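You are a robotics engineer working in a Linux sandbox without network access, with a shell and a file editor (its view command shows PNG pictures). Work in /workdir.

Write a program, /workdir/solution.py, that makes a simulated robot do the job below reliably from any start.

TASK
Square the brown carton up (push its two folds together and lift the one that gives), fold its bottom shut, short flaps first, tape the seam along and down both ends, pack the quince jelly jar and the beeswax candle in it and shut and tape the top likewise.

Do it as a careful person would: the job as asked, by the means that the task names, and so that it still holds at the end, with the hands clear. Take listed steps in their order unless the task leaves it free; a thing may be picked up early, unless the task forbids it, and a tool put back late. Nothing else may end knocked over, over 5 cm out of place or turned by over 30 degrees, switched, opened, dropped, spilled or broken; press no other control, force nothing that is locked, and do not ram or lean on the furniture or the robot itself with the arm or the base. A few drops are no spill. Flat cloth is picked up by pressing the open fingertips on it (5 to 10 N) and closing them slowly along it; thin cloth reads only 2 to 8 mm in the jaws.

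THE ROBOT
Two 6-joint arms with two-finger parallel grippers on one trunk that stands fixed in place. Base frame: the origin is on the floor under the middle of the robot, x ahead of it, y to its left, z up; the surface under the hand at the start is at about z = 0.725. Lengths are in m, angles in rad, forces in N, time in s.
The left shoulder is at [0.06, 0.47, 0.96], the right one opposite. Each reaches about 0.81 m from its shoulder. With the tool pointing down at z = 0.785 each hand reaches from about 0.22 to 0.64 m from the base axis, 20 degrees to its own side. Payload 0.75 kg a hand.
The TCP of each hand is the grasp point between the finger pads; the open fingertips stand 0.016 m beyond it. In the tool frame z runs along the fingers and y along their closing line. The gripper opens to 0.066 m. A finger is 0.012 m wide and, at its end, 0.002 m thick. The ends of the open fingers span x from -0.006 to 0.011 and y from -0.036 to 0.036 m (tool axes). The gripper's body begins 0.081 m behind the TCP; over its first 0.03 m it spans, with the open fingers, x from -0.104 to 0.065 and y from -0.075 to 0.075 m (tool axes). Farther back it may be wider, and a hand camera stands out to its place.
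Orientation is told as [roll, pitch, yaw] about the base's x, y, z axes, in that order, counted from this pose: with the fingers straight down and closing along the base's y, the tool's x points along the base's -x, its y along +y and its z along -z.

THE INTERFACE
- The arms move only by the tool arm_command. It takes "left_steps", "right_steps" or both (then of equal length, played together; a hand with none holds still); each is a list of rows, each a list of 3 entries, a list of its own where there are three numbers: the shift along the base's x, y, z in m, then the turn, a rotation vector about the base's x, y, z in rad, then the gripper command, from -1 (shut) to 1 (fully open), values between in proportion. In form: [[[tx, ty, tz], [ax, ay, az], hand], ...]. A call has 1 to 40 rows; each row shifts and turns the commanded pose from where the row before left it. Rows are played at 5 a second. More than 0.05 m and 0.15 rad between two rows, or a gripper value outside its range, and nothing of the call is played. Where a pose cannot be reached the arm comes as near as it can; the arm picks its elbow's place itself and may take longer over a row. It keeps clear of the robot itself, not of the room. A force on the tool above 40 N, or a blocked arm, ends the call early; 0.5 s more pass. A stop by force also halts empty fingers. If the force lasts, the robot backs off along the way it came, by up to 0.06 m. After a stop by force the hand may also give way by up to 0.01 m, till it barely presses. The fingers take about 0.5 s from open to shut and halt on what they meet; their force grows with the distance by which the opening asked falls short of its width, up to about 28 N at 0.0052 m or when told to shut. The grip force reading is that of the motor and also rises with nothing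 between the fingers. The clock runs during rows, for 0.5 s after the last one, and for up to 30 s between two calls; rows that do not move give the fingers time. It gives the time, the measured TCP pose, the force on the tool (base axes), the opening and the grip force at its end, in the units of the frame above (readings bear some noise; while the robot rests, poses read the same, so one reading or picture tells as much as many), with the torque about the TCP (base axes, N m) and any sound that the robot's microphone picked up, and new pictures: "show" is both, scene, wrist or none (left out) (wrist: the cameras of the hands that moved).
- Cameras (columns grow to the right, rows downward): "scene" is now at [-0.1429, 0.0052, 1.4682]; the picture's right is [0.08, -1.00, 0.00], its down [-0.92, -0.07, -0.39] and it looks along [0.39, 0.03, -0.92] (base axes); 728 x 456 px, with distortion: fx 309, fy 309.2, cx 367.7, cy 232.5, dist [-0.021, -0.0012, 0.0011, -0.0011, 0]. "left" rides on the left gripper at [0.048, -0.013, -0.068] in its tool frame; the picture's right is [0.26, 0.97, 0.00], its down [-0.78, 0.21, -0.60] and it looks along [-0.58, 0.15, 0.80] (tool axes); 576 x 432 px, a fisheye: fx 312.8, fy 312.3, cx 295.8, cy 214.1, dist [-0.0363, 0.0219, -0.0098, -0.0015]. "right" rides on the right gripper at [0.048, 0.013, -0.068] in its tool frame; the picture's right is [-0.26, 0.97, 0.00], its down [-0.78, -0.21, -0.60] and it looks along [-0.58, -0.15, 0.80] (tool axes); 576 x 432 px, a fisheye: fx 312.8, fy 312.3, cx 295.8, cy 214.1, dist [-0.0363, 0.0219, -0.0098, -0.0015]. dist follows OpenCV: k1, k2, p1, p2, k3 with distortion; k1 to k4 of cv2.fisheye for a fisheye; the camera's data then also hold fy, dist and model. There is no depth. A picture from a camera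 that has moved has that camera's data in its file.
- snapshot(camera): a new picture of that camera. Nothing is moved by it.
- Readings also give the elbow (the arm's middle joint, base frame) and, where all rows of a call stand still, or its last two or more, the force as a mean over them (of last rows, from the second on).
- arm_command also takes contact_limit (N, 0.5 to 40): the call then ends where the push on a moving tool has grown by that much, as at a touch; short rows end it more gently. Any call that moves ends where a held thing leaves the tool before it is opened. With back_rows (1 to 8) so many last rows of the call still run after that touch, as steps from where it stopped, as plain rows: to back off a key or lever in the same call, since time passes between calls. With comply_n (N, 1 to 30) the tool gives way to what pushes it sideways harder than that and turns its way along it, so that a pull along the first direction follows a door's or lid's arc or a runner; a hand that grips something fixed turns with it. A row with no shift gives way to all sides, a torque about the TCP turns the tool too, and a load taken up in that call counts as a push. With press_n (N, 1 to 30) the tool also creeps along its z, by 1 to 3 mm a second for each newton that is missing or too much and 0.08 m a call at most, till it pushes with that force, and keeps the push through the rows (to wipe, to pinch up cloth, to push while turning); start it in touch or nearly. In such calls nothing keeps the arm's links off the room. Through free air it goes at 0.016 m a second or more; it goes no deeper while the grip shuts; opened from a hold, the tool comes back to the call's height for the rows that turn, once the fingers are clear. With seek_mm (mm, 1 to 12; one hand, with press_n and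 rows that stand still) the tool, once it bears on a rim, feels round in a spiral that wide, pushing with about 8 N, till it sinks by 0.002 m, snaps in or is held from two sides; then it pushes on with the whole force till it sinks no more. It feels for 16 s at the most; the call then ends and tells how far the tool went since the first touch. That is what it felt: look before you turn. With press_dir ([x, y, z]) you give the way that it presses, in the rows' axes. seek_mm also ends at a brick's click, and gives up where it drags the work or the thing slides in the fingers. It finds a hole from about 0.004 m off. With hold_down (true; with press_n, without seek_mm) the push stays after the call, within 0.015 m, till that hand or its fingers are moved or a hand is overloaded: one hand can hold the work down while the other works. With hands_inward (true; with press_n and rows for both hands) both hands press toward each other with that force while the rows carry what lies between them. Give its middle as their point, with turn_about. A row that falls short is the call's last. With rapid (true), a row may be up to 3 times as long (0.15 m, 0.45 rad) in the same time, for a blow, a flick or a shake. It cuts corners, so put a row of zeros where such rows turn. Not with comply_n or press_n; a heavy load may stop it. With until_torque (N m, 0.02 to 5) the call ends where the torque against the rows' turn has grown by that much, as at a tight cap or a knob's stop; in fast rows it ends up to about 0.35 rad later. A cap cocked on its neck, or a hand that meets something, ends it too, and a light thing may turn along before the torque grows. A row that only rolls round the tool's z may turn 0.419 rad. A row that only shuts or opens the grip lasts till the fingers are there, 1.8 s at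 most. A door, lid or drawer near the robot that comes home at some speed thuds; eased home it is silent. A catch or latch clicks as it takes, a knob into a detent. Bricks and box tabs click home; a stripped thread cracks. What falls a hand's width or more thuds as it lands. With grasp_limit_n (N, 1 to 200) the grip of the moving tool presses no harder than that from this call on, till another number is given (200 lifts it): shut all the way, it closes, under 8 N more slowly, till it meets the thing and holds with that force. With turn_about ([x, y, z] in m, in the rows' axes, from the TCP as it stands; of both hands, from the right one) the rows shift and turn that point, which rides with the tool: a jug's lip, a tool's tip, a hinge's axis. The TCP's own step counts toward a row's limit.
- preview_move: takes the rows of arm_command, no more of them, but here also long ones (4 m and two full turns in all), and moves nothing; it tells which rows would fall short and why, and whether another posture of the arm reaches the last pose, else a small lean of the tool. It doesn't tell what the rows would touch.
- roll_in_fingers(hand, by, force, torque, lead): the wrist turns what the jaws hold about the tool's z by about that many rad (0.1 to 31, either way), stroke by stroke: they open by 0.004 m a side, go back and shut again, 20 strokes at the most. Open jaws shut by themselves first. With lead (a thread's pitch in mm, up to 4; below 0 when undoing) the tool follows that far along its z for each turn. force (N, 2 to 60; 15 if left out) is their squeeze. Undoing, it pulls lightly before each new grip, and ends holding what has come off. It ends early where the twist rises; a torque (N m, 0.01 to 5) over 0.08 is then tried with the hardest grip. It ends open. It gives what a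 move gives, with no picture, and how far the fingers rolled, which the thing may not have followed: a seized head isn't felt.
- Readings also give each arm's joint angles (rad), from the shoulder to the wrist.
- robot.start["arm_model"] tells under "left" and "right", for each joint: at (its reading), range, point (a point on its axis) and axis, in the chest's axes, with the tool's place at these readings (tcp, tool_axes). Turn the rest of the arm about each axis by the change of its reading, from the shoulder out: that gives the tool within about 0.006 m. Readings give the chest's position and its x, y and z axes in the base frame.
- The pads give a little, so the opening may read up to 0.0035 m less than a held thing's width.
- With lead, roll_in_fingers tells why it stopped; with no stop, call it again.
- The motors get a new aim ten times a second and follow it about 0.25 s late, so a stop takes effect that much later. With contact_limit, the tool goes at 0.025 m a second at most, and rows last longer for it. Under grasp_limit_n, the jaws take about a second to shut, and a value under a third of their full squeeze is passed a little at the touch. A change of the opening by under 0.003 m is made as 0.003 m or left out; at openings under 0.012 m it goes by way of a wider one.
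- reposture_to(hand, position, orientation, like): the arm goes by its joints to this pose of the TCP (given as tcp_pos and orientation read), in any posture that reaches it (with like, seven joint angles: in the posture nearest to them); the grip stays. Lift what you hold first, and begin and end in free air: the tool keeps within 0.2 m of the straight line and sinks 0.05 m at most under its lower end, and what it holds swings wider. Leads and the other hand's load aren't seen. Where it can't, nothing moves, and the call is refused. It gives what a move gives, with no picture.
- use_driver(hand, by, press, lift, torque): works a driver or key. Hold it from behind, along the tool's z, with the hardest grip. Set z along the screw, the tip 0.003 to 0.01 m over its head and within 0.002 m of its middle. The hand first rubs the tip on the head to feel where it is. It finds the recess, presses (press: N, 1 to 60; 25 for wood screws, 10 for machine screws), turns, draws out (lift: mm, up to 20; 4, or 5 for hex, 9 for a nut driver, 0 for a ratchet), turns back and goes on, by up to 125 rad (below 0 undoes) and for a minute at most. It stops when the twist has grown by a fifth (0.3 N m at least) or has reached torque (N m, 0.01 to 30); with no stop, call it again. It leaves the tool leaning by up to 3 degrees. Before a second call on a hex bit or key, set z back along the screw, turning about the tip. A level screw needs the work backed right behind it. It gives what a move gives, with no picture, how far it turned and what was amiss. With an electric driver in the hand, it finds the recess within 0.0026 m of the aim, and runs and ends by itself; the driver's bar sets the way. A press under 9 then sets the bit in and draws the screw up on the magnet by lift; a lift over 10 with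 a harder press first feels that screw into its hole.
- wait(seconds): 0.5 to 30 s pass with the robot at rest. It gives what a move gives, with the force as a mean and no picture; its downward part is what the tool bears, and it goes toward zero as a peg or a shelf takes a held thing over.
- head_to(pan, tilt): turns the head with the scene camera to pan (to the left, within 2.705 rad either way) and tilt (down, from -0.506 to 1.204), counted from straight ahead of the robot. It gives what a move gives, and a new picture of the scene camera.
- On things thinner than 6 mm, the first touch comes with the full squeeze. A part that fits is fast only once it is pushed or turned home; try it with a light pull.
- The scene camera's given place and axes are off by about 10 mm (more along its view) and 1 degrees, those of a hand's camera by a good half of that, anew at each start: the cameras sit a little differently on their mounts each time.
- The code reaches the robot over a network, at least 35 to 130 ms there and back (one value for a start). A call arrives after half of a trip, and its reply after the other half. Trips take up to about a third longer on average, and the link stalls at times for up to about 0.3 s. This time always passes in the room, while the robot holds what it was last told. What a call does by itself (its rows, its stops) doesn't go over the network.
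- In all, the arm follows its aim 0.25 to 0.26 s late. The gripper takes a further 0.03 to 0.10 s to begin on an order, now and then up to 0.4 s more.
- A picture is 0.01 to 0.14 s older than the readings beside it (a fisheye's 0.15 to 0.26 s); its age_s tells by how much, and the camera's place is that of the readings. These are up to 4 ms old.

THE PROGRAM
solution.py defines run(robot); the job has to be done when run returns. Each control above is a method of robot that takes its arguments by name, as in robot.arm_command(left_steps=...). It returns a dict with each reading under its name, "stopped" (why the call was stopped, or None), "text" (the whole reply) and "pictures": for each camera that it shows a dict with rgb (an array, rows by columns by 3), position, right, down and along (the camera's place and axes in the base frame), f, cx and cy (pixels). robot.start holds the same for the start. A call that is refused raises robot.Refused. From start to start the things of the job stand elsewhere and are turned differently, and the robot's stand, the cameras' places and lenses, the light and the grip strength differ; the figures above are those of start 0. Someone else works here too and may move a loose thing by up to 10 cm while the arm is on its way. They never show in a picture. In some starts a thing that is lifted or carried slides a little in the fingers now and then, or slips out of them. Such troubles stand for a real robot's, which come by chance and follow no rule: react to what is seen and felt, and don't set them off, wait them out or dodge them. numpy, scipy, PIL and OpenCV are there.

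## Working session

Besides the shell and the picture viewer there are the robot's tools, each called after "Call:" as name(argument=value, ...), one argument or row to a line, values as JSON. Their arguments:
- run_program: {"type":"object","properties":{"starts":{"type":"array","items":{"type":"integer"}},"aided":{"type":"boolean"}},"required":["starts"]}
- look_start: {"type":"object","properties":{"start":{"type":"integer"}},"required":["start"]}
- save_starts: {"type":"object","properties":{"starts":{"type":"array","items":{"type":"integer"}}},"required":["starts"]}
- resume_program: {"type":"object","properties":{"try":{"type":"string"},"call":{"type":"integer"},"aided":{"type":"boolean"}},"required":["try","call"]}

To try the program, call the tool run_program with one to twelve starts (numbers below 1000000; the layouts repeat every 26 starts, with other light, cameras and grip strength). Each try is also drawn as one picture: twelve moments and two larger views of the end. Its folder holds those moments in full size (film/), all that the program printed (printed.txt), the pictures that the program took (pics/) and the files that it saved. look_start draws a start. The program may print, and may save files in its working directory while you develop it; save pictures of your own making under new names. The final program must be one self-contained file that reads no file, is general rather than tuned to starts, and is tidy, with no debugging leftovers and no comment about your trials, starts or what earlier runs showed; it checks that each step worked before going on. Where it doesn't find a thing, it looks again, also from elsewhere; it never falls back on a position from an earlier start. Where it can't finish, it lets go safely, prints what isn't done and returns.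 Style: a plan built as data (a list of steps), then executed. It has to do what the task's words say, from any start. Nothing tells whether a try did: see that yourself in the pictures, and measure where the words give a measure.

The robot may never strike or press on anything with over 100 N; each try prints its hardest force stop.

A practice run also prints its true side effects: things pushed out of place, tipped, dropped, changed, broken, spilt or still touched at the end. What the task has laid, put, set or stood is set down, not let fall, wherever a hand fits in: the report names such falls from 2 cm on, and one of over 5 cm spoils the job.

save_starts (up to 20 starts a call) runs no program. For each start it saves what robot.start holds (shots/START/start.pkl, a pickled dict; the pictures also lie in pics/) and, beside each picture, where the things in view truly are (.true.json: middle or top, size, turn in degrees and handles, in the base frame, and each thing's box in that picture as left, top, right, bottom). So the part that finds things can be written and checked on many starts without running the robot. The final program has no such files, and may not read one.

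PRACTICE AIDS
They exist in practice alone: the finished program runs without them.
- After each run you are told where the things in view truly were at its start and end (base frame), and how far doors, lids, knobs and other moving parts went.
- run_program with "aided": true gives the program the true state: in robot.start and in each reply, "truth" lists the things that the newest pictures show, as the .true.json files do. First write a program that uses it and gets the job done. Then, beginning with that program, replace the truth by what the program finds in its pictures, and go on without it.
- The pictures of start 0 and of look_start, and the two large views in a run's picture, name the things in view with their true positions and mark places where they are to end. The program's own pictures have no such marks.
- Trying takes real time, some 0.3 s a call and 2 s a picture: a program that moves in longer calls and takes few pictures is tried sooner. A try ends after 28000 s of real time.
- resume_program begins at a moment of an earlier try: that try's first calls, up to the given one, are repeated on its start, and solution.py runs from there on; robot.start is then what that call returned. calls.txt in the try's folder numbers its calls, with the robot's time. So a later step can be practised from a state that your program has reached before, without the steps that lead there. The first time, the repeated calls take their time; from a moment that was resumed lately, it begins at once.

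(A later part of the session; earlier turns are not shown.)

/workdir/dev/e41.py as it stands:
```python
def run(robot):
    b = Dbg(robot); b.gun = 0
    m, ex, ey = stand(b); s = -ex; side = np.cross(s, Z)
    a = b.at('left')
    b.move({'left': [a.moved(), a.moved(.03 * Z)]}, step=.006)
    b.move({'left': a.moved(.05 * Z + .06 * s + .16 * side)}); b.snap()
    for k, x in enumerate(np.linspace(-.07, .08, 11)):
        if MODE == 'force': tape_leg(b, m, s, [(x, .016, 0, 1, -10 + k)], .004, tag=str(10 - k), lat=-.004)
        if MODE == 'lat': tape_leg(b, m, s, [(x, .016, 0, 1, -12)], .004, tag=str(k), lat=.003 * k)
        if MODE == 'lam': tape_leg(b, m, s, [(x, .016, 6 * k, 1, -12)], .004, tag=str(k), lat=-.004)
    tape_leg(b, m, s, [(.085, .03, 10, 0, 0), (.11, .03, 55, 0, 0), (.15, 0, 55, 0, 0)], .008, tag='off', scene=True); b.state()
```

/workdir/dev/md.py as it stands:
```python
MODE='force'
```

```bash
cd /workdir/dev; cat kin.py arms.py
```

```text
import numpy as np
from scipy.spatial.transform import Rotation as Rot
R0 = np.diag([-1., 1., -1.])
X, Y, Z = np.eye(3)
rad = np.radians
def rpy2R(o): return Rot.from_euler('xyz', o).as_matrix() @ R0
def R2rpy(R): return Rot.from_matrix(R @ R0.T).as_euler('xyz')
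def rot(v): return Rot.from_rotvec(v).as_matrix()
def rvec(R): return Rot.from_matrix(R).as_rotvec()
def unit(v):
    v = np.asarray(v, float); return v / np.linalg.norm(v)
def frame(z, y):
    z = unit(z); y = np.asarray(y, float); y = unit(y - z * (y @ z)); return np.column_stack([np.cross(y, z), y, z])
SH = {'left': np.array([0.06, 0.47, 0.96]), 'right': np.array([0.06, -0.47, 0.96])}
LIM = np.array([[-3.054, 3.054], [-1.815, 1.2217], [0.035, 3.1067], [-3.054, 3.054], [-1.8326, 2.199], [-3.054, 3.054]])
def Ry(a): c, s = np.cos(a), np.sin(a); return np.array([[c, 0, s], [0, 1, 0], [-s, 0, c]])
def Rz(a): c, s = np.cos(a), np.sin(a); return np.array([[c, -s, 0], [s, c, 0], [0, 0, 1]])
def Rx(a): c, s = np.cos(a), np.sin(a); return np.array([[1, 0, 0], [0, c, -s], [0, s, c]])
def fk(h, q, full=False):
    g = 1 if h == 'right' else -1
    A = Rz(g * q[0]); B = A @ Ry(q[1]); el = SH[h] + B @ [0.06, 0, 0.3]
    C = B @ Ry(q[2]); D = C @ Rz(g * q[3]); wr = el + C @ [0, 0, 0.3]
    E = D @ Ry(q[4]); F = E @ Rz(g * q[5]); p = wr + F @ [0, 0, 0.2]
    if full: return p, F, [SH[h], SH[h], el, el, wr, wr], [g * Z, A[:, 1], A[:, 1], g * C[:, 2], D[:, 1], g * E[:, 2]]
    return p, F
def ik(h, p, R):
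    g = 1 if h == 'right' else -1
    w = np.asarray(p) - 0.2 * R[:, 2] - SH[h]
    a = np.arctan2(w[1], w[0]); r = np.hypot(w[0], w[1]); d = np.linalg.norm(w); l1 = np.hypot(.06, .3); off = np.arctan2(.06, .3)
    c = (d * d - l1 * l1 - .09) / (2 * l1 * .3)
    if abs(c) > 1: return []
    e = np.arccos(c); q2 = np.arctan2(r, w[2]) - np.arctan2(.3 * np.sin(e), l1 + .3 * np.cos(e)) - off; q3 = e + off
    M = (Rz(a) @ Ry(q2 + q3)).T @ R
    out = []
    for s in (1, -1):
        q5 = s * np.arccos(np.clip(M[2, 2], -1, 1)); q4 = np.arctan2(s * M[1, 2], s * M[0, 2]); q6 = np.arctan2(s * M[2, 1], -s * M[2, 0])
        out.append(np.array([g * a, q2, q3, g * q4, q5, g * q6]))
    return out
def margin(q): return np.min(np.minimum(q - LIM[:, 0], LIM[:, 1] - q))
def joints(L, h): return np.delete(np.array(L[h + '_joint angles']), 2)
KP = np.array([70., 250, 250, 80, 120, 15])
def jac(h, q):
    p, F, pts, axs = fk(h, q, True)
    return np.array([np.r_[np.cross(a, p - o), a] for o, a in zip(pts, axs)]).T
HANDS = ('left', 'right')
SIDE = {'left': -1, 'right': 1}
TABLE = 0.725
DRAG = np.array([.001, .012, .008, .003, .004, .005])
NO_FORCE = np.zeros(6)


class Trouble(Exception):
    """A step did not work."""


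class Way:
    """A pose of a hand, with the wrench that it is to exert there and its grip command."""

    def __init__(self, p, R, force=(0, 0, 0), grip=None, torque=(0, 0, 0)):
        self.p, self.R, self.grip = np.array(p, float), R, grip
        self.wrench = np.r_[force, torque].astype(float)

    def moved(self, shift=0., force=(0, 0, 0), grip=None):
        return Way(self.p + shift, self.R, force, grip)

    def toward(self, other, k):
        mix = self.wrench + k * (other.wrench - self.wrench)
        R = rot(k * rvec(other.R @ self.R.T)) @ self.R
        return Way(self.p + k * (other.p - self.p), R, mix[:3], other.grip, mix[3:])

    @property
    def tip(self):
        return self.p + .016 * self.R[:, 2]


def tip_at(point, R, force=(0, 0, 0), grip=None):
    return Way(point - .016 * R[:, 2], R, force, grip)


def eased(hand, way, reach=.58):
    """The same place, with the tool leaning toward its shoulder as far as the reach demands."""
    R = way.R
    for _ in range(90):
        wrist = way.tip - .216 * R[:, 2] - SH[hand]
        if np.linalg.norm(wrist) <= reach:
            break
        R = rot(.015 * unit(np.cross(R[:, 2], wrist))) @ R
    return Way(way.tip - .016 * R[:, 2], R, way.wrench[:3], way.grip, way.wrench[3:])


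def nearest_joints(hand, way, near):
    options = [q for q in ik(hand, way.p, way.R) if margin(q) > 0]
    if not options:
        raise Trouble(f'the {hand} hand cannot reach {np.round(way.p, 3)}')
    return min(options, key=lambda q: np.abs(q - near).sum())


class Arms:
    """Moves the hands along poses, leading the soft joints by their friction and their load."""

    def __init__(self, robot):
        self.robot, self.last = robot, robot.start
        self.order, self.goal, self.q, self.lead, self.trim, self.grip, self.load = {}, {}, {}, {}, {}, {}, {}
        for h in HANDS:
            self.load[h] = None
            self.grip[h] = -1. if self.last[h + '_grasp_force'] > 5 else float(np.clip(self.opening(h) / .033 - 1, -1, 1))
            self.resync(h)

    def note(self, reply):
        if 'left_tcp_pos' in reply:
            self.last = reply
        return reply

    def at(self, h):
        return Way(self.last[h + '_tcp_pos'], rpy2R(self.last[h + '_orientation']))

    def opening(self, h):
        return self.last[h + '_opening']

    def force(self, h):
        return np.array(self.last[h + '_ft_force'])

    def resync(self, h, order=None):
        """Starts afresh from where the hand stands."""
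        at = self.at(h)
        self.order[h] = order or at
        self.goal[h], self.q[h], self.lead[h], self.trim[h] = at, joints(self.last, h), np.zeros(6), np.zeros(6)

    def absorb_trim(self, h):
        """Keeps a share of the last trim for good: it tells of an offset of the commanded pose."""
        d = .6 * self.trim[h]
        self.order[h] = Way(self.order[h].p - d[:3], rot(-d[3:]) @ self.order[h].R)
        self.trim[h] = np.zeros(6)

    def row(self, h, way):
        q = nearest_joints(h, way, self.q[h])
        if np.abs(q - self.q[h]).max() > .8:
            raise Trouble(f'the {h} wrist would have to flip at {np.round(way.p, 3)}')
        self.lead[h] = np.clip(self.lead[h] + 8 * (q - self.q[h]), -DRAG, DRAG)
        wrench = way.wrench.copy()
        if self.load[h] is not None:
            weight, centre = self.load[h]
            wrench += weight * np.r_[Z, np.cross(way.R @ centre, Z)]
        J = jac(h, q)
        d = self.trim[h] + J @ (self.lead[h] + J.T @ wrench / KP)
        shift = clipped(way.p + d[:3] - self.order[h].p, .0495)
        turn = clipped(rvec(rot(d[3:]) @ way.R @ self.order[h].R.T), .149)
        self.order[h] = Way(self.order[h].p + shift, rot(turn) @ self.order[h].R)
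        self.goal[h], self.q[h] = way, q
        if way.grip is not None:
            self.grip[h] = float(way.grip)
        return [shift.tolist(), turn.tolist(), self.grip[h]]

    def move(self, ways, step=.03, turn=.11, keep_trim=False, **options):
        """ways: for each hand a Way or a list of them. Returns why it stopped early, or None."""
        ways = {h: [self.goal[h]] + (w if isinstance(w, list) else [w]) for h, w in ways.items()}
        fine = {h: [] for h in ways}
        for legs in zip(*[zip(w, w[1:]) for w in ways.values()]):
            n = max(max(np.linalg.norm(b.p - a.p) / step, np.linalg.norm(rvec(b.R @ a.R.T)) / turn,
                        np.linalg.norm(b.wrench[:3] - a.wrench[:3]) / (400 * step)) for a, b in legs)
            n = max(1, int(np.ceil(n - 1e-6)))
            for h, (a, b) in zip(ways, legs):
                fine[h] += [a.toward(b, k / n) for k in range(1, n + 1)]
        for h in ways:
            q = self.q[h]
            for way in fine[h]:
                q = nearest_joints(h, way, q)
            if not keep_trim:
                self.absorb_trim(h)
        count = len(fine[h])
        for i in range(0, count, 40):
            rows = {h + '_steps': [self.row(h, way) for way in fine[h][i:i + 40]] for h in ways}
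            reply = self.note(self.robot.arm_command(**rows, **options))
            why = reply['stopped'] or ('out of reach' if 'out of reach' in reply['text'] else None)
            if why:
                for h in ways:
                    self.resync(h)
                return why
        return None

    def settle(self, hands, within=.002, tries=3):
        """Trims the command till the hands, in free air, stand at their goals."""
        for _ in range(tries):
            off = [h for h in hands if np.linalg.norm(self.at(h).p - self.goal[h].p) > within]
            if not off:
                return
            for h in off:
                at, goal, J = self.at(h), self.goal[h], jac(h, self.q[h])
                miss = np.r_[clipped(goal.p - at.p, .015), clipped(rvec(goal.R @ at.R.T), .06)]
                turn = np.linalg.solve(J.T @ J + 1e-4 * np.eye(6), J.T @ miss)
                back = (turn * self.lead[h] < 0) & (np.abs(turn) > .002)
                self.lead[h] = np.where(back, .3 * self.lead[h], self.lead[h])
                self.trim[h] = self.trim[h] + .9 * miss
            self.move({h: self.goal[h] for h in off}, keep_trim=True)

    def place(self, ways, within=.002, **options):
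        why = self.move(ways, **options)
        if not why:
            self.settle(ways, within)
        return why

    def travel(self, ways, **options):
        """Goes by the joints, so that the wrists turn the way that they can."""
        ends = {h: nearest_joints(h, w, self.q[h]) for h, w in ways.items()}
        n = 1 + int(max(np.abs(q - self.q[h]).max() for h, q in ends.items()) / .25)
        legs = {h: [Way(*fk(h, self.q[h] + (q - self.q[h]) * k / n), grip=ways[h].grip) for k in range(1, n)] + [ways[h]]
                for h, q in ends.items()}
        return self.move(legs, **options)

    def shift(self, h, shift, **options):
        return self.move({h: self.goal[h].moved(shift)}, **options)

    def set_grip(self, grips, rows=4, **options):
        self.grip.update(grips)
        steps = {h + '_steps': [[[0, 0, 0], [0, 0, 0], float(g)]] * rows for h, g in grips.items()}
        if self.note(self.robot.arm_command(**steps, **options))['stopped']:
            for h in grips:
                self.resync(h)

    def wait(self, seconds):
        self.note(self.robot.wait(seconds=seconds))

    def reposture(self, h, way, branch):
        q = ik(h, way.p, way.R)[0 if branch > 0 else 1]
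        self.note(self.robot.reposture_to(hand=h, position=way.p.tolist(), orientation=R2rpy(way.R).tolist(), like=np.insert(q, 2, 0).tolist()))
        self.resync(h, way.moved())


def clipped(v, limit):
    return v * min(1., limit / max(np.linalg.norm(v), 1e-9))
```

```bash
cd /workdir/dev; cat dbg.py box.py gun2.py mk.sh res.py
```

```text
import pickle, copy
STATES = {}
def _pack(v):
    if isinstance(v, Way): return ('__way', v.p.copy(), v.R.copy(), v.wrench.copy(), v.grip)
    if isinstance(v, dict): return {k: _pack(x) for k, x in v.items()}
    return copy.deepcopy(v)
def _unpack(v):
    if isinstance(v, tuple) and len(v) == 5 and isinstance(v[0], str) and v[0] == '__way': return Way(v[1], v[2], v[3][:3], v[4], v[3][3:])
    if isinstance(v, dict): return {k: _unpack(x) for k, x in v.items()}
    return v
np.set_printoptions(precision=3, suppress=True, linewidth=200)
class Dbg(Arms):
    quiet = False
    def __init__(s, robot):
        s.T = {}; s.now = {}; super().__init__(robot); s.note(robot.start)
        if 'RESUME' in globals(): s.__dict__.update(_unpack(pickle.loads(RESUME)))
    def note(s, r):
        if r.get('truth'):
            s.now = {t['name'].replace('brown carton ', ''): t for t in r['truth']}; s.T.update(s.now)
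        for l in r.get('text', '').split('\n'):
            if 'out of reach' in l or 'sound' in l.lower() or 'heard' in l.lower(): print('   !!!' if 'reach' in l else '   ))', l[:200])
        if r.get('stopped'): print('   STOP', r['stopped'][:110])
        if hasattr(s, 'lead'): STATES[round(r.get('clock', s.last['clock']), 1)] = _pack({k: v for k, v in s.__dict__.items() if k not in ('robot', 'last', 'now')})
        return super().note(r)
    def world(s, **kw):
        if s.last.get('mock') or getattr(s.robot._r, 'mock', 0) is True: s.robot._r.world(**kw)
    def show(s, tag, *hs):
        for h in hs or HANDS:
            a, g = s.at(h), s.goal[h]
            print(tag, h[0], 't', s.last['clock'], 'p', a.p, 'e', np.round((a.p - g.p) * 1000), np.round(np.degrees(rvec(a.R @ g.R.T))), 'F', s.last[h + '_ft_force'], 'op', s.opening(h))
    def snap(s, c='scene', say=True):
        r = s.note(s.robot.snapshot(camera=c))
        if say and r.get('truth'): s.state()
        return r['pictures'][c]
    def state(s):
        T = s.now; g = lambda n: ('%.0f' % (T[n]['now'] + 0.01)) if n in T else '?'
        w = [T[n]['now'] for n in ('left wall', 'right wall') if n in T] + [180 - T[n]['now'] for n in ('back wall',) if n in T]
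        o = ['wall', '%.0f' % w[0] if w else '?']
        for e in ('bottom', 'top'): o += [e[0] + '[' + ' '.join(g(f'{k} {e} flap') for k in ('left', 'right', 'front', 'back')) + ']']
        for n, t in T.items():
            if n == 'brown carton' or ('tape gun' in n and getattr(s, 'gun', 0)): o.append(f"{n[-3:]} {t['centre']} y{t['yaw']} t{t['tilt']}")
            elif 'tape' in n and 'gun' not in n: o.append(str(t))
        print('   TRUE', *o)
def cpose(b):
    T = b.now; exs = []; eys = []
    for n, s in (('front bottom flap', -1), ('back bottom flap', 1), ('front top flap', 1), ('back top flap', -1)):
        if n in T: exs.append(s * np.array(T[n]['axis']))
    for n in ('left wall', 'back wall', 'right wall'):
        if n in T: eys.append(-np.array(T[n]['axis']))
    ex = unit(np.mean(exs, 0)); ey = np.mean(eys, 0); ey = unit(ey - ex * (ey @ ex)); ez = np.cross(ex, ey)
    w = [T[n]['now'] for n in ('left wall', 'right wall') if n in T] + [180 - T[n]['now'] for n in ('back wall',) if n in T]
    th = rad(w[0]); c = np.array(T['brown carton']['centre']) + .0018 * ez + .0645 * (np.cos(th) * ex + np.sin(th) * ez)
    return c, np.column_stack([ex, ey, ez]), th
def stand(b):
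    if getattr(b, 'expect', None) and b.last.get('mock'): return b.expect
    b.snap(); c, C, th = cpose(b); ex = unit(C[:, 0] * [1, 1, 0])
    if ex[1] > 0: ex = -ex
    return c + .0507 * Z, ex, np.cross(Z, ex)
def upright(h, way_z, way_y, near):
    """of the two rolls of a hand, the one whose wrist is farthest from its limits"""
def pick_roll(h, p, z, y, branch=0):
    best = []
    for s in (1, -1):
        R = frame(z, s * y); w = eased(h, tip_at(p, R)); qs = ik(h, w.p, w.R)
        if qs: best.append((abs(qs[branch][5] - .5), s, R))
    return min(best, key=lambda x: x[0])[2]
def reyaw(b, goal, gyaw):
    m, ex, ey = stand(b); yaw = np.arctan2(ex[1], ex[0])
    def w(h, c, a, dz, grip=None): e = Rz(a) @ X; return Way(c + SIDE[h] * .1018 * e + (.04 + dz) * Z, frame(-Z, -e), grip=grip)
    b.move({h: w(h, m, yaw, .06, .6) for h in HANDS}); b.place({h: w(h, m, yaw, 0) for h in HANDS}, .004)
    b.set_grip({h: -1 for h in HANDS}); b.show('pinch')
    g = np.r_[goal, m[2]]; b.expect = g, Rz(gyaw) @ X, Rz(gyaw) @ Y
    b.move({h: [w(h, m + (g - m) * k, yaw + (gyaw - yaw) * k, .012) for k in np.linspace(0, 1, 6)] + [w(h, g, gyaw, -.002)] for h in HANDS}, step=.012, turn=.06)
    b.set_grip({h: .3 for h in HANDS}); b.move({h: w(h, g, gyaw, .06) for h in HANDS})
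def foldpair(b, m, d, half, hz, amax, t, r=.05, F=3, off=0):
    """d: from the left hand's flap to the right hand's"""
    R = {h: pick_roll(h, m + SIDE[h] * half * d + .04 * Z, -SIDE[h] * d * np.sin(rad(t[h])) - Z * np.cos(rad(t[h])), d) for h in HANDS}
    def arc(h, a, r=r, F=F):
        a = rad(a); n = -SIDE[h] * d * np.cos(a) - Z * np.sin(a)
        return tip_at(m + hz * Z + SIDE[h] * (half - r * np.sin(a)) * d + r * np.cos(a) * Z - .004 * n - off * R[h][:, 0], R[h], F * n, -1)
    b.move({h: Way([.34, -SIDE[h] * .16 - .03, 1.02], b.goal[h].R) for h in HANDS}); b.travel({h: Way([.34, -SIDE[h] * .18 - .03, 1.02], R[h], grip=-1) for h in HANDS})
    b.move({h: arc(h, -25, .09, 0) for h in HANDS}); b.place({h: arc(h, -20, F=0) for h in HANDS}, .003)
    a0 = -20
    for a in amax:
        b.move({h: [arc(h, x, F=F * (x > 0)) for x in np.linspace(a0, a, 4)[1:]] for h in HANDS}, step=.008); b.show(str(a)); b.snap(); a0 = a
    return R
def crease(b, m, ex, t=rad(8), r=.045, off=.012):
    R = {h: pick_roll(h, m + SIDE[h] * .1 * ex + .04 * Z, -SIDE[h] * ex * np.sin(t) - Z * np.cos(t), ex) for h in HANDS}
    def arc(h, a, r=r, F=4):
        a = rad(a); out = SIDE[h] * ex; n = -out * np.cos(a) - Z * np.sin(a)
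        side = R[h][:, 1] * np.sign(R[h][:, 1] @ out)
        return tip_at(m - .004 * Z + (.1 - r * np.sin(a)) * out + r * np.cos(a) * Z - .004 * n - off * R[h][:, 0] + .034 * side, R[h], F * n, 1)
    b.travel({h: arc(h, -20, .09, 0) for h in HANDS}); b.place({h: arc(h, -25, F=0) for h in HANDS}, .003)
    b.move({h: [arc(h, x, F=4 * (x > 0)) for x in np.linspace(-25, 125, 11)[1:]] for h in HANDS}, step=.008); b.show('in'); b.snap()
    b.move({h: b.goal[h].moved() for h in HANDS})
    for g in (0, -.5, -1):
        b.set_grip({h: g for h in HANDS}, 5, grasp_limit_n=15); print([b.opening(h) for h in HANDS], [b.last[h + '_grasp_force'] for h in HANDS]); b.snap()
    b.show('creased'); b.wait(3)
    b.set_grip({h: 1 for h in HANDS}, 3, grasp_limit_n=200)
    b.move({h: b.goal[h].moved(.12 * Z) for h in HANDS}, step=.015); b.snap()

def carry_yaw(b, m, yaw, goal, gyaw, lift=.01):
    w0 = {h: b.at(h) for h in HANDS}; g = np.r_[goal, m[2]]; b.expect = g, Rz(gyaw) @ X, Rz(gyaw) @ Y
    def w(h, k, dz): A = Rz((gyaw - yaw) * k); return Way(m + (g - m) * k + A @ (w0[h].p - m) + dz * Z, A @ w0[h].R)
    b.move({h: [w(h, k, lift) for k in np.linspace(0, 1, 7)] + [w(h, 1, -.002)] for h in HANDS}, step=.012, turn=.06)
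def hold(b, m, ex, ey, x, F=14, t=rad(45)):
    """left hand astride the seam"""
    d = unit(ey * np.sign(ey[1]))
def foldlong(b, m, d, t=rad(44), r=.05, F=7, first='right'):
    half = .0645; other = 'left' if first == 'right' else 'right'
    R = {h: pick_roll(h, m + SIDE[h] * half * d + .04 * Z, -SIDE[h] * d * np.sin(t) - Z * np.cos(t), d) for h in HANDS}
    def arc(h, a, r=r, F=F, push=0):
        a = rad(a); n = -SIDE[h] * d * np.cos(a) - Z * np.sin(a)
        return eased(h, tip_at(m + SIDE[h] * (half - r * np.sin(a)) * d + r * np.cos(a) * Z - .004 * n, R[h], F * n - SIDE[h] * push * d, -1))
    b.move({h: Way([.34, -SIDE[h] * .16 - .03, 1.02], b.goal[h].R) for h in HANDS}); b.travel({h: Way([.34, -SIDE[h] * .18 - .03, 1.02], R[h], grip=-1) for h in HANDS})
    b.move({h: arc(h, -25, .09, 0) for h in HANDS})
    back = lambda F: arc(other, 0, .015, F)
    b.place({first: arc(first, -20, F=0), other: back(0).moved(SIDE[other] * .018 * d)}, .003)
    A = (10, 20, 35, 50, 70, 90)
    b.move({first: [arc(first, 0, F=1)] + [arc(first, a) for a in A], other: [back(1)] + [back(F * np.cos(rad(a))) for a in A]}, step=.006); b.show('one'); b.snap()
    b.move({first: arc(first, 90, F=13), other: back(0).moved(SIDE[other] * .018 * d)}, step=.01)
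    b.place({other: arc(other, -20, F=0)}, .003); b.show('press'); b.snap()
    b.move({other: [arc(other, 0, F=1)] + [arc(other, a) for a in A], first: [arc(first, 90, F=13)] + [arc(first, 90, F=13, push=.6 * F * np.cos(rad(a))) for a in A]}, step=.006); b.show('two'); b.snap()
    b.move({other: arc(other, 90, F=12)}, step=.01); b.snap()
    b.move({h: [arc(h, 90, F=5), arc(h, 50, F=0), eased(h, arc(h, 40, F=0).moved(.04 * Z + SIDE[h] * .04 * d))] for h in HANDS}, step=.015); b.snap()
R1 = Rz(np.pi) @ R0
def gunframe(s, lam):
    gx = -np.cos(lam) * Z - np.sin(lam) * s; gz = np.cross(Z, s); return np.column_stack([gx, np.cross(gz, gx), gz])
def inhand(b, gx=-.205, psi=rad(38)):
    b.snap('right', False)
    if b.last.get('mock'):
        G = (Ry(-psi) @ R1).T; o = G @ [-gx, -.034, 0]
    else:
        g = b.T['green tape gun']; a = b.at('right'); p, R = a.p, a.R
        h = (np.array(g['handles'][0]) - p) @ R; d = unit(np.array(g['centre']) - g['handles'][0]) @ R
        x = unit([d[0], 0, d[2]]); G = np.column_stack([x, -Y, np.cross(x, -Y)]); o = h + G @ [.234, -.035, 0]
        print('   in hand: handle', h, 'psi', np.degrees(np.arctan2(x[2], x[0])).round(1), 'd', d, 'seen', 'green tape gun' in b.now)
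    b.G = o, G; b.load['right'] = 4.4, o + G @ [-.125, .045, 0]; b.world(gun=b.G)
def gway(b, roller, s, lam, F=(0, 0, 0)):
    R = gunframe(s, rad(lam)) @ b.G[1].T; arm = R @ b.G[0]
    return Way(roller - arm, R, F, None, np.cross(arm, F))
def roller(b):
    a = b.at('right'); return a.p + a.R @ b.G[0]
def getgun(b, psi=38, gx=-.205):
    g = b.T['green tape gun']; A = Rz(rad(g['yaw'])); hp = np.array(g['handles'][0]) + A @ [gx + .234, 0, 0]
    R = A @ R1; h = 'right'
    b.travel({h: Way(hp + .2 * Z, R, grip=.6)})
    b.place({h: Way(hp + .05 * Z, R)}, .003); b.place({h: Way(hp - .007 * Z, R)}, step=.015)
    b.set_grip({h: -1}, 8, grasp_limit_n=12); b.show('grip', h)
    piv = hp + A @ [-gx + .01, 0, -.029]; p0 = b.goal[h].p
    def at(a, t, yaw=0, up=0, F=2.):
        B = Rz(rad(yaw)) @ A
        return Way(piv + B @ Ry(rad(a)) @ A.T @ (p0 - piv) + up * (Z - .7 * X), B @ Ry(rad(t)) @ R1, F * Z)
    b.move({h: [at(x, 0) for x in np.linspace(5, psi + 3, 8)]}, step=.015)
    b.set_grip({h: -1}, 5, grasp_limit_n=200)
    b.move({h: [at(x, x - psi - 3) for x in np.linspace(psi + 8, 68, 5)] + [at(a, a - psi - 3, y, u, 4.4) for a, y, u in ((75, -10, .02), (85, -45, .04), (90, -90, .06))]}, step=.015)
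    inhand(b); b.goal[h] = b.goal[h].moved()
def holdway(m, s, x, z, F=0, t=rad(25), grip=None, flip=1):
    return tip_at(m + x * s + z * Z, frame(-s * np.sin(t) - Z * np.cos(t), flip * np.cross(Z, s)), -F * Z, grip)
def tape_leg(b, m, s, pts, step=.008, tag='', lat=0, scene=False):
    gz = np.cross(Z, s)
    why = b.move({'right': [gway(b, m + a * s + z * Z + lat * gz, s, lam, fs * s + fz * Z) for a, z, lam, fs, fz in pts]}, step=step, turn=.06)
    r = roller(b) - m; b.snap('right', False)
    g = b.T['green tape gun']; d = unit(np.array(g['centre']) - g['handles'][0]); a = b.at('right')
    y = -a.R[:, 1]; z = unit(np.cross(d, y)); x = rot(-z * np.arcsin(.185)) @ d; tr = np.array(g['handles'][0]) + .234 * x - .034 * np.cross(z, x) - m
    f = lambda v: '%4.0f %3.0f %4.0f' % (v @ s * 1e3, v @ gz * 1e3, v[2] * 1e3); F = b.force('right')
    print(tag, 'read', f(r), '| true', f(tr), 'lam %.0f tilt %.0f' % (np.degrees(np.arctan2(-x @ s, -x[2])), np.degrees(x @ gz)), '| Fs %.1f Fz %.1f T %.2f' % (F @ s, F[2], b.last['right_ft_torque'] @ gz), 'op', b.opening('right'), why or '')
    if scene: b.snap(say=False)
def holdboth(b, m, s, x=.06):
    h = 'left'
    b.travel({h: holdway(m, s, x, .09, grip=1)})
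    b.place({h: holdway(m, s, x, .045)}, .002); b.show('above', h); b.snap('left', False)
    b.move({h: holdway(m, s, x, .024)}, step=.006); b.show('touch', h); b.snap()
    for z, F, g in ((.022, 8, .9), (.016, 15, .7), (.008, 18, .5), (0, 18, .4), (-.004, 18, .1), (-.008, 18, 0)):
        b.move({h: holdway(m, s, x, z, F, grip=g)}, step=.006); b.show('hold', h); b.snap()
def lookway(h, campos, target, y):
    cp = np.array([0.048, 0.013 * SIDE[h], -0.068]); al = unit([-0.58, -0.15 * SIDE[h], 0.80])
    R = frame(np.array(target) - campos, y) @ frame(al, Y).T
    return Way(np.array(campos) - R @ cp, R, grip=1)
def look(b, h, campos, target):
    best = []
    for a in np.linspace(0, 2 * np.pi, 24, endpoint=False):
        d = unit(np.array(target) - campos); u = unit(np.cross(d, Z + [.001, 0, 0]))
        w = lookway(h, np.array(campos), target, rot(a * d) @ u)
        for q in ik(h, w.p, w.R)[:1]:
            if margin(q) > .1 and q[4] > .3 and w.R[2, 2] < -.3: best.append((np.abs(q - b.q[h]).sum(), a, w))
    b.travel({h: min(best)[2]}); return b.snap(h, False)
#!/bin/bash
cd /workdir/dev; cat kin.py arms.py dbg.py "$@" logwrap.py > ../solution.py
"""python3 res.py RUN CALL -> ord.py with the arms' state at that call"""
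import sys, pickle
t = [float(l.split()[1]) for l in open(sys.argv[1] + '/calls.txt') if l.split()[0] == sys.argv[2]][0]
S = pickle.load(open(sys.argv[1] + '/states.pkl', 'rb')); k = min(S, key=lambda x: abs(x - t))
print(t, k); open('/workdir/dev/ord.py', 'w').write('RESUME = %r\n' % pickle.dumps(S[k]))
```

View /workdir/runs/050_start1/pics/249_scene.png

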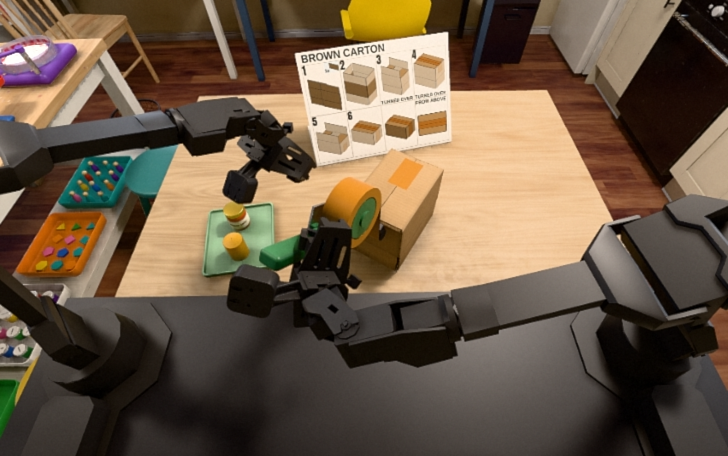

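```bash
cd /workdir; cat runs/050_start1/printed.txt; cat dev/mont.py dev/rips.py dev/logwrap.py
```

```text
   TRUE wall 89 b[115 109 92 92] t[-0 0 2 ?] ton [0.367, -0.118, 0.841] y-32.0 t90
   TRUE wall 89 b[103 107 91 92] t[-0 0 2 ?] ton [0.367, -0.118, 0.841] y-32.0 t90
10 read  -68  -1   14 | true  -64   6   14 lam -3 tilt 3 | Fs -3.5 Fz 5.5 T -0.24 op 0.0216 
   )) heard: rip
9 read  -50  -1   14 | true  -47   6   14 lam -3 tilt 3 | Fs -2.3 Fz 3.9 T -0.28 op 0.0216 
   )) heard: rip
8 read  -36  -1   14 | true  -33   6   14 lam -3 tilt 3 | Fs -1.9 Fz 3.7 T -0.24 op 0.0216 
   )) heard: rip
7 read  -20  -2   15 | true  -18   7   14 lam -2 tilt 3 | Fs -1.0 Fz 0.8 T -0.20 op 0.0216 
   )) heard: rip
6 read   -7  -2   15 | true   -6   7   14 lam -2 tilt 3 | Fs -2.9 Fz 1.5 T -0.19 op 0.0216 
5 read   11  -3   15 | true   13   5   14 lam -2 tilt 3 | Fs -1.2 Fz 0.4 T -0.17 op 0.0216 
4 read   26  -3   15 | true   27   7   14 lam -2 tilt 3 | Fs -1.0 Fz -0.2 T -0.20 op 0.0216 
3 read   41  -4   15 | true   39   7   15 lam -1 tilt 3 | Fs -2.1 Fz -1.8 T -0.10 op 0.0216 
2 read   58  -4   15 | true   57   7   14 lam -2 tilt 3 | Fs -1.1 Fz -1.9 T -0.11 op 0.0216 
1 read   73  -4   16 | true   70   7   15 lam -1 tilt 3 | Fs -0.5 Fz -3.1 T -0.10 op 0.0216 
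0 read   87  -5   18 | true   85   5   16 lam -2 tilt 3 | Fs 0.2 Fz -3.3 T -0.10 op 0.0216 
   )) heard: snap
off read  151  -1    6 | true  134  15    8 lam 56 tilt 4 | Fs -2.6 Fz -4.5 T -0.40 op 0.0216 
   TRUE wall 89 b[102 106 91 91] t[-0 0 2 ?] ton [0.367, -0.118, 0.841] y-32.0 t90
import sys
from PIL import Image, ImageDraw
def mont(files, cols=3, scale=1.0, out='/workdir/v/a.png', crop=None, rot=False):
    ims=[Image.open(f).convert('RGB') for f in files]
    if rot: ims=[i.rotate(180) if 'scene' not in f else i for i,f in zip(ims,files)]
    if crop: ims=[i.crop(crop) for i in ims]
    ims=[i.resize((int(i.width*scale),int(i.height*scale)),Image.LANCZOS) for i in ims]
    w=max(i.width for i in ims); h=max(i.height for i in ims)
    W=Image.new('RGB',(w*min(cols,len(ims)),h*((len(ims)+cols-1)//cols)))
    for k,(i,f) in enumerate(zip(ims,files)):
        ImageDraw.Draw(i).text((3,3),f.split('/')[-1],fill=(0,255,255))
        W.paste(i,((k%cols)*w,(k//cols)*h))
    W.save(out)
if __name__=='__main__':
    import argparse
    a=argparse.ArgumentParser(); a.add_argument('files',nargs='+'); a.add_argument('-c',type=int,default=3); a.add_argument('-s',type=float,default=1); a.add_argument('-o',default='/workdir/v/a.png'); a.add_argument('-k'); a.add_argument('-r',action='store_true')
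    a=a.parse_args(); mont(a.files,a.c,a.s,a.o,tuple(map(int,a.k.split(','))) if a.k else None,a.r)
import pickle, sys, os
for run in sys.argv[1:]:
    if not os.path.exists(run + '/log.pkl'): continue
    log = pickle.load(open(run + '/log.pkl', 'rb')); t0 = 0
    for i, (n, kw, r) in enumerate(log):
        hd = [l for l in r.get('text', '').split('\n') if 'heard' in l]
        if hd: print(run[-10:], i, len(kw.get('right_steps', [])), r.get('clock'), r.get('right_ft_force'), r.get('right_ft_torque'), hd)


import pickle as _pk
_run = run
class _Log:
    def __init__(s, r):
        s._r = r; s.start = r.start; s.Refused = r.Refused; s.log = [('start', {}, s._strip(r.start))]
    def _strip(s, r):
        r = dict(r); r['pictures'] = {c: {k: (v if k != 'rgb' else int(np.asarray(v, np.int64).sum())) for k, v in p.items()} for c, p in (r.get('pictures') or {}).items()}; return r
    def __getattr__(s, n):
        def f(**kw):
            r = getattr(s._r, n)(**kw); s.log.append((n, kw, s._strip(r))); return r
        return f
def run(robot):
    L = _Log(robot)
    try: _run(L)
    finally:
        if not getattr(robot, 'mock', False) is True: _pk.dump(L.log, open('log.pkl', 'wb')); _pk.dump(STATES, open('states.pkl', 'wb'))
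```

```bash
cd /workdir/dev; echo "MODE='lat'" > md.py; ./mk.sh box.py gun2.py ord.py md.py e41.py; head -c 100 ord.py
```

```text
RESUME = b'\x80\x04\x95\xa9\x15\x00\x00\x00\x00\x00\x00}\x94(\x8c\x01T\x94}\x94(\x8c\x0cbrown carton
```

Call:
resume_program(
  try="runs/047_start1",
  call=175,
  aided=true,
)

```text
start 1: the program ran to its end; ended at 299 s after 29 calls; force stops 0; side effects: gift tape gun is still touched; picture: runs/051_start1/film.png
truly, at the start (base frame, m): brown carton middle [0.388, 0.061, 0.727], turned -83.0 degrees; quince jelly jar middle [0.427, 0.333, 0.763], turned -81.0 degrees; brown carton inside top [0.344, 0.055, 0.793], turned -83.0 degrees; beeswax candle middle [0.338, 0.319, 0.76], turned 9.0 degrees; brown carton back bottom flap middle [0.322, -0.079, 0.735], turned to 0.0 degrees (shut 90.0, open 0.0); brown carton back wall middle [0.405, -0.068, 0.735], turned to 178.0 degrees (shut 90.0, open 0.0); brown carton front bottom flap middle [0.305, 0.05, 0.727], turned to 0.0 degrees (shut 90.0, open 0.0); brown carton left bottom flap middle [0.304, 0.085, 0.733], turned to 0.0 degrees (shut 90.0, open 0.0); brown carton back top flap middle [0.488, -0.057, 0.735], turned to 0.0 degrees (shut 90.0, open 0.0); brown carton left wall middle [0.384, 0.096, 0.733], turned to 2.0 degrees (shut 90.0, open 0.0); brown carton front top flap middle [0.471, 0.072, 0.727], turned to 0.0 degrees (shut 90.0, open 0.0); brown carton left top flap middle [0.463, 0.106, 0.733], turned to 0.0 degrees (shut 90.0, open 0.0); gift tray middle [0.383, 0.326, 0.732], turned -81.0 degrees; green tape gun middle [0.35, -0.374, 0.754], turned 2.0 degrees; carton leaflet middle [0.774, -0.034, 0.858], turned -77.0 degrees
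truly, at the end (base frame, m): brown carton middle [0.367, -0.116, 0.841], turned -32.0 degrees; quince jelly jar middle [0.427, 0.333, 0.763], turned -81.0 degrees; brown carton inside top [0.402, -0.06, 0.886], turned -32.0 degrees; beeswax candle middle [0.338, 0.319, 0.76], turned 9.0 degrees; green tape gun middle [0.213, 0.05, 1.021], turned -35.0 degrees; brown carton left bottom flap middle [0.344, -0.023, 0.881], turned to 101.8 degrees (shut 90.0, open 0.0); brown carton back bottom flap middle [0.422, -0.031, 0.898], turned to 79.8 degrees (shut 90.0, open 0.0); brown carton back wall middle [0.439, -0.004, 0.841], turned to 90.6 degrees (shut 90.0, open 0.0); brown carton left wall middle [0.317, -0.005, 0.841], turned to 89.4 degrees (shut 90.0, open 0.0); brown carton front bottom flap middle [0.384, -0.089, 0.898], turned to 80.2 degrees (shut 90.0, open 0.0); brown carton left top flap middle [0.317, -0.005, 0.762], turned to -0.1 degrees (shut 90.0, open 0.0); brown carton right bottom flap middle [0.462, -0.097, 0.881], turned to 102.2 degrees (shut 90.0, open 0.0); gift tray middle [0.383, 0.326, 0.732], turned -81.0 degrees; brown carton front top flap middle [0.367, -0.116, 0.758], turned to 1.2 degrees (shut 90.0, open 0.0); brown carton right top flap middle [0.489, -0.115, 0.762], turned to -0.0 degrees (shut 90.0, open 0.0); carton leaflet middle [0.774, -0.034, 0.858], turned -77.0 degrees
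truly, parts that move: brown carton back bottom flap turns from 90 (shut) to 0 (open) degrees: 0 at the start, 0 to 91.6 on the way, 79.8 at the end; brown carton back wall turns from 90 (shut) to 0 (open) degrees: 178 at the start, 90.6 to 178 on the way, 90.6 at the end; brown carton front bottom flap turns from 90 (shut) to 0 (open) degrees: 0 at the start, 0 to 92 on the way, 80.2 at the end; brown carton left bottom flap turns from 90 (shut) to 0 (open) degrees: 0 at the start, 0 to 114.5 on the way, 101.8 at the end; brown carton back top flap turns from 90 (shut) to 0 (open) degrees: 0 at the start, 0 to 0 on the way, 0 at the end; brown carton left wall turns from 90 (shut) to 0 (open) degrees: 2 at the start, 2 to 89.4 on the way, 89.4 at the end; brown carton front top flap turns from 90 (shut) to 0 (open) degrees: 0 at the start, 0 to 1.8 on the way, 1.2 at the end; brown carton left top flap turns from 90 (shut) to 0 (open) degrees: 0 at the start, -0.1 to 0 on the way, -0.1 at the end
   TRUE wall 89 b[115 109 92 92] t[-0 0 2 ?] ton [0.367, -0.118, 0.841] y-32.0 t90
   TRUE wall 89 b[103 107 91 92] t[-0 0 2 ?] ton [0.367, -0.118, 0.841] y-32.0 t90
   )) heard: rip
0 read  -65   3   14 | true  -63   8   14 lam -2 tilt 2 | Fs -3.4 Fz 6.8 T -0.33 op 0.0216 
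1 read  -50   6   14 | true  -46   9   14 lam -3 tilt 1 | Fs -2.5 Fz 5.5 T -0.32 op 0.0216 
2 read  -37   9   14 | true  -34  14   14 lam -2 tilt 2 | Fs -2.1 Fz 6.5 T -0.31 op 0.0216 
3 read  -22  12   15 | true  -19  17   14 lam -2 tilt 2 | Fs -1.2 Fz 4.7 T -0.29 op 0.0216 
4 read  -13  15   15 | true  -10  22   14 lam -2 tilt 2 | Fs -3.7 Fz 5.6 T -0.13 op 0.0216 
5 read    9  18   15 | true   11  26   15 lam -2 tilt 2 | Fs -1.5 Fz 5.7 T -0.30 op 0.0216 
6 read   23  21   15 | true   25  27   15 lam -2 tilt 2 | Fs -1.4 Fz 5.5 T -0.32 op 0.0216 
7 read   37  25   16 | true   38  33   15 lam -2 tilt 3 | Fs -2.6 Fz 5.1 T -0.24 op 0.0216 
   )) heard: snap
8 read   52  28   16 | true   53  37   15 lam -2 tilt 3 | Fs -0.8 Fz 6.4 T -0.23 op 0.0216 
9 read   67  32   16 | true   67  41   15 lam -2 tilt 3 | Fs -2.5 Fz 5.4 T -0.27 op 0.0216 
10 read   81  35   16 | true   80  43   15 lam -1 tilt 3 | Fs -1.9 Fz 5.7 T -0.26 op 0.0216 
off read  151   1    6 | true  135  12    6 lam 55 tilt 3 | Fs -2.3 Fz -4.6 T -0.46 op 0.0216 
   TRUE wall 89 b[102 102 80 80] t[-0 0 1 ?] ton [0.367, -0.116, 0.841] y-32.0 t90
```

```bash
cd /workdir; ls runs/051_start1/pics; python3 dev/mont.py runs/051_start1/pics/*scene.png -c 2 -s 2.5 -k 280,120,480,290
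```

```text
220_scene.json
220_scene.png
221_scene.json
221_scene.png
224_scene.json
224_scene.png
226_right.json
226_right.png
228_right.json
228_right.png
230_right.json
230_right.png
232_right.json
232_right.png
234_right.json
234_right.png
236_right.json
236_right.png
238_right.json
238_right.png
240_right.json
240_right.png
242_right.json
242_right.png
245_right.json
245_right.png
247_right.json
247_right.png
249_right.json
249_right.png
250_scene.json
250_scene.png
```

View /workdir/v/a.png

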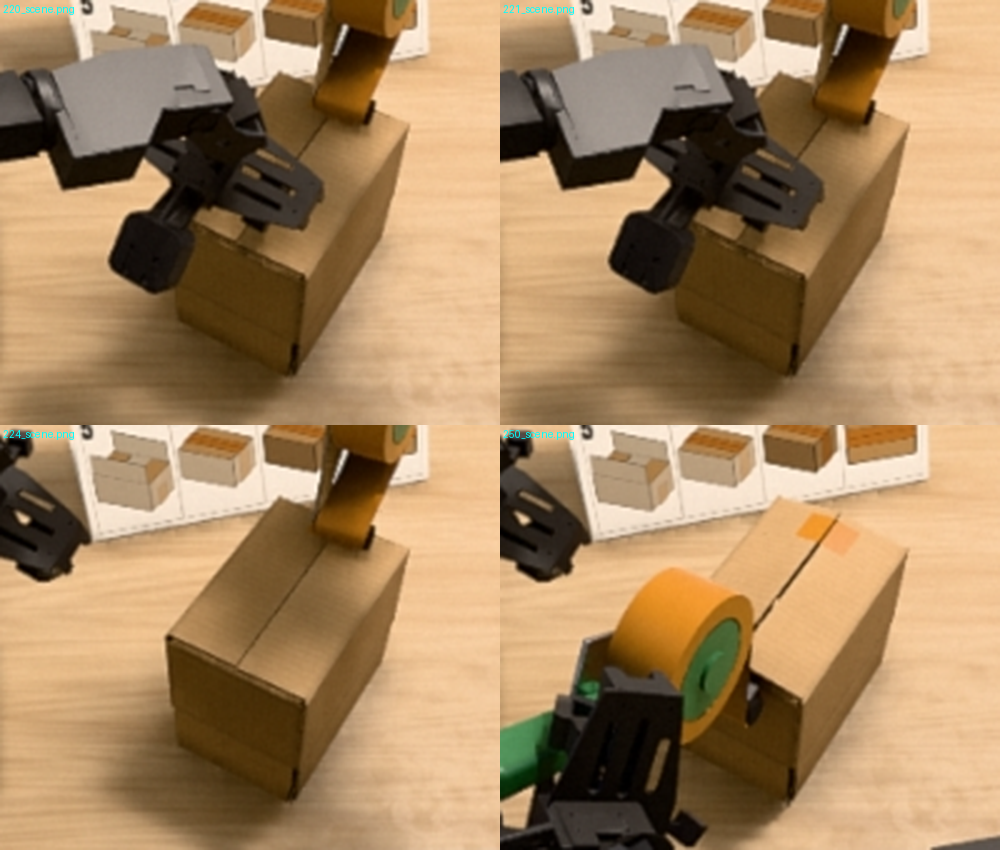

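```bash
cd /workdir/dev; sed -i 's/lat=.003 \* k)/lat=-.008 - .003 * k)/; s/tag=str(k), lat=-.004)/tag=str(k), lat=-.012)/' e41.py; cat e41.py; ./mk.sh box.py gun2.py ord.py md.py e41.py
```

```text
def run(robot):
    b = Dbg(robot); b.gun = 0
    m, ex, ey = stand(b); s = -ex; side = np.cross(s, Z)
    a = b.at('left')
    b.move({'left': [a.moved(), a.moved(.03 * Z)]}, step=.006)
    b.move({'left': a.moved(.05 * Z + .06 * s + .16 * side)}); b.snap()
    for k, x in enumerate(np.linspace(-.07, .08, 11)):
        if MODE == 'force': tape_leg(b, m, s, [(x, .016, 0, 1, -10 + k)], .004, tag=str(10 - k), lat=-.004)
        if MODE == 'lat': tape_leg(b, m, s, [(x, .016, 0, 1, -12)], .004, tag=str(k), lat=-.008 - .003 * k)
        if MODE == 'lam': tape_leg(b, m, s, [(x, .016, 6 * k, 1, -12)], .004, tag=str(k), lat=-.012)
    tape_leg(b, m, s, [(.085, .03, 10, 0, 0), (.11, .03, 55, 0, 0), (.15, 0, 55, 0, 0)], .008, tag='off', scene=True); b.state()
```

Call:
resume_program(
  try="runs/047_start1",
  call=175,
  aided=true,
)

```text
start 1: the program ran to its end; ended at 300 s after 29 calls; force stops 0; side effects: gift tape gun is still touched; picture: runs/052_start1/film.png
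truly, at the start (base frame, m): brown carton middle [0.388, 0.061, 0.727], turned -83.0 degrees; quince jelly jar middle [0.427, 0.333, 0.763], turned -81.0 degrees; brown carton inside top [0.344, 0.055, 0.793], turned -83.0 degrees; beeswax candle middle [0.338, 0.319, 0.76], turned 9.0 degrees; brown carton back bottom flap middle [0.322, -0.079, 0.735], turned to 0.0 degrees (shut 90.0, open 0.0); brown carton back wall middle [0.405, -0.068, 0.735], turned to 178.0 degrees (shut 90.0, open 0.0); brown carton front bottom flap middle [0.305, 0.05, 0.727], turned to 0.0 degrees (shut 90.0, open 0.0); brown carton left bottom flap middle [0.304, 0.085, 0.733], turned to 0.0 degrees (shut 90.0, open 0.0); brown carton back top flap middle [0.488, -0.057, 0.735], turned to 0.0 degrees (shut 90.0, open 0.0); brown carton left wall middle [0.384, 0.096, 0.733], turned to 2.0 degrees (shut 90.0, open 0.0); brown carton front top flap middle [0.471, 0.072, 0.727], turned to 0.0 degrees (shut 90.0, open 0.0); brown carton left top flap middle [0.463, 0.106, 0.733], turned to 0.0 degrees (shut 90.0, open 0.0); gift tray middle [0.383, 0.326, 0.732], turned -81.0 degrees; green tape gun middle [0.35, -0.374, 0.754], turned 2.0 degrees; carton leaflet middle [0.774, -0.034, 0.858], turned -77.0 degrees
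truly, at the end (base frame, m): brown carton middle [0.367, -0.117, 0.841], turned -32.0 degrees; quince jelly jar middle [0.427, 0.333, 0.763], turned -81.0 degrees; brown carton inside top [0.402, -0.061, 0.886], turned -32.0 degrees; beeswax candle middle [0.338, 0.319, 0.76], turned 9.0 degrees; green tape gun middle [0.212, 0.049, 1.022], turned -38.0 degrees; brown carton left bottom flap middle [0.344, -0.024, 0.881], turned to 103.0 degrees (shut 90.0, open 0.0); brown carton back bottom flap middle [0.421, -0.033, 0.891], turned to 91.5 degrees (shut 90.0, open 0.0); brown carton back wall middle [0.439, -0.004, 0.841], turned to 90.6 degrees (shut 90.0, open 0.0); brown carton left wall middle [0.316, -0.007, 0.841], turned to 89.4 degrees (shut 90.0, open 0.0); brown carton front bottom flap middle [0.385, -0.089, 0.892], turned to 90.6 degrees (shut 90.0, open 0.0); brown carton left top flap middle [0.316, -0.007, 0.762], turned to -0.1 degrees (shut 90.0, open 0.0); brown carton right bottom flap middle [0.463, -0.098, 0.879], turned to 106.8 degrees (shut 90.0, open 0.0); gift tray middle [0.383, 0.326, 0.732], turned -81.0 degrees; brown carton front top flap middle [0.367, -0.117, 0.758], turned to 1.2 degrees (shut 90.0, open 0.0); brown carton right top flap middle [0.489, -0.115, 0.762], turned to -0.0 degrees (shut 90.0, open 0.0); carton leaflet middle [0.774, -0.034, 0.858], turned -77.0 degrees
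truly, parts that move: brown carton back bottom flap turns from 90 (shut) to 0 (open) degrees: 0 at the start, 0 to 91.6 on the way, 91.5 at the end; brown carton back wall turns from 90 (shut) to 0 (open) degrees: 178 at the start, 90.6 to 178 on the way, 90.6 at the end; brown carton front bottom flap turns from 90 (shut) to 0 (open) degrees: 0 at the start, 0 to 92 on the way, 90.6 at the end; brown carton left bottom flap turns from 90 (shut) to 0 (open) degrees: 0 at the start, 0 to 114.5 on the way, 103 at the end; brown carton back top flap turns from 90 (shut) to 0 (open) degrees: 0 at the start, 0 to 0 on the way, 0 at the end; brown carton left wall turns from 90 (shut) to 0 (open) degrees: 2 at the start, 2 to 89.4 on the way, 89.4 at the end; brown carton front top flap turns from 90 (shut) to 0 (open) degrees: 0 at the start, 0 to 1.8 on the way, 1.2 at the end; brown carton left top flap turns from 90 (shut) to 0 (open) degrees: 0 at the start, -0.1 to 0 on the way, -0.1 at the end
   TRUE wall 89 b[115 109 92 92] t[-0 0 2 ?] ton [0.367, -0.118, 0.841] y-32.0 t90
   TRUE wall 89 b[103 107 91 92] t[-0 0 2 ?] ton [0.367, -0.118, 0.841] y-32.0 t90
   )) heard: rip
0 read  -66  -3   14 | true  -63   4   14 lam -3 tilt 3 | Fs -3.5 Fz 7.5 T -0.32 op 0.0216 
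1 read  -52  -7   14 | true  -48   1   14 lam -3 tilt 3 | Fs -2.6 Fz 6.2 T -0.30 op 0.0216 
   )) heard: rip
2 read  -37 -10   14 | true  -34  -2   14 lam -3 tilt 3 | Fs -2.0 Fz 7.1 T -0.33 op 0.0216 
   )) heard: rip
3 read  -22 -13   14 | true  -18  -2   15 lam -3 tilt 4 | Fs -1.1 Fz 5.4 T -0.31 op 0.0216 
   )) heard: rip
4 read   -9 -15   14 | true   -7  -6   14 lam -2 tilt 3 | Fs -3.1 Fz 6.7 T -0.32 op 0.0216 
   )) heard: rip
5 read    7 -18   15 | true    9  -6   14 lam -2 tilt 4 | Fs -1.5 Fz 6.6 T -0.31 op 0.0216 
   )) heard: rip
6 read   21 -21   15 | true   24  -9   16 lam -2 tilt 4 | Fs -1.5 Fz 7.3 T -0.35 op 0.0216 
7 read   34 -24   15 | true   36 -12   16 lam -2 tilt 4 | Fs -2.6 Fz 6.7 T -0.28 op 0.0216 
   )) heard: rip
8 read   50 -28   15 | true   52 -14   15 lam -2 tilt 5 | Fs -1.2 Fz 5.2 T -0.27 op 0.0216 
   )) heard: rip
9 read   61 -32   15 | true   62 -15   15 lam -2 tilt 5 | Fs -1.4 Fz 7.4 T -0.28 op 0.0216 
10 read   81 -35   15 | true   81 -18   15 lam -2 tilt 5 | Fs -0.5 Fz 6.3 T -0.34 op 0.0216 
   )) heard: rip
off read  150   1    8 | true  135  19    9 lam 55 tilt 5 | Fs -2.7 Fz -4.6 T -0.40 op 0.0216 
   TRUE wall 89 b[103 107 91 92] t[-0 0 1 ?] ton [0.367, -0.117, 0.841] y-32.0 t90
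```

```bash
cd /workdir; python3 dev/mont.py runs/052_start1/pics/2[5]*scene.png runs/050_start1/pics/249_scene.png -c 2 -s 3 -k 300,120,480,290
```

```text
(no output)
```

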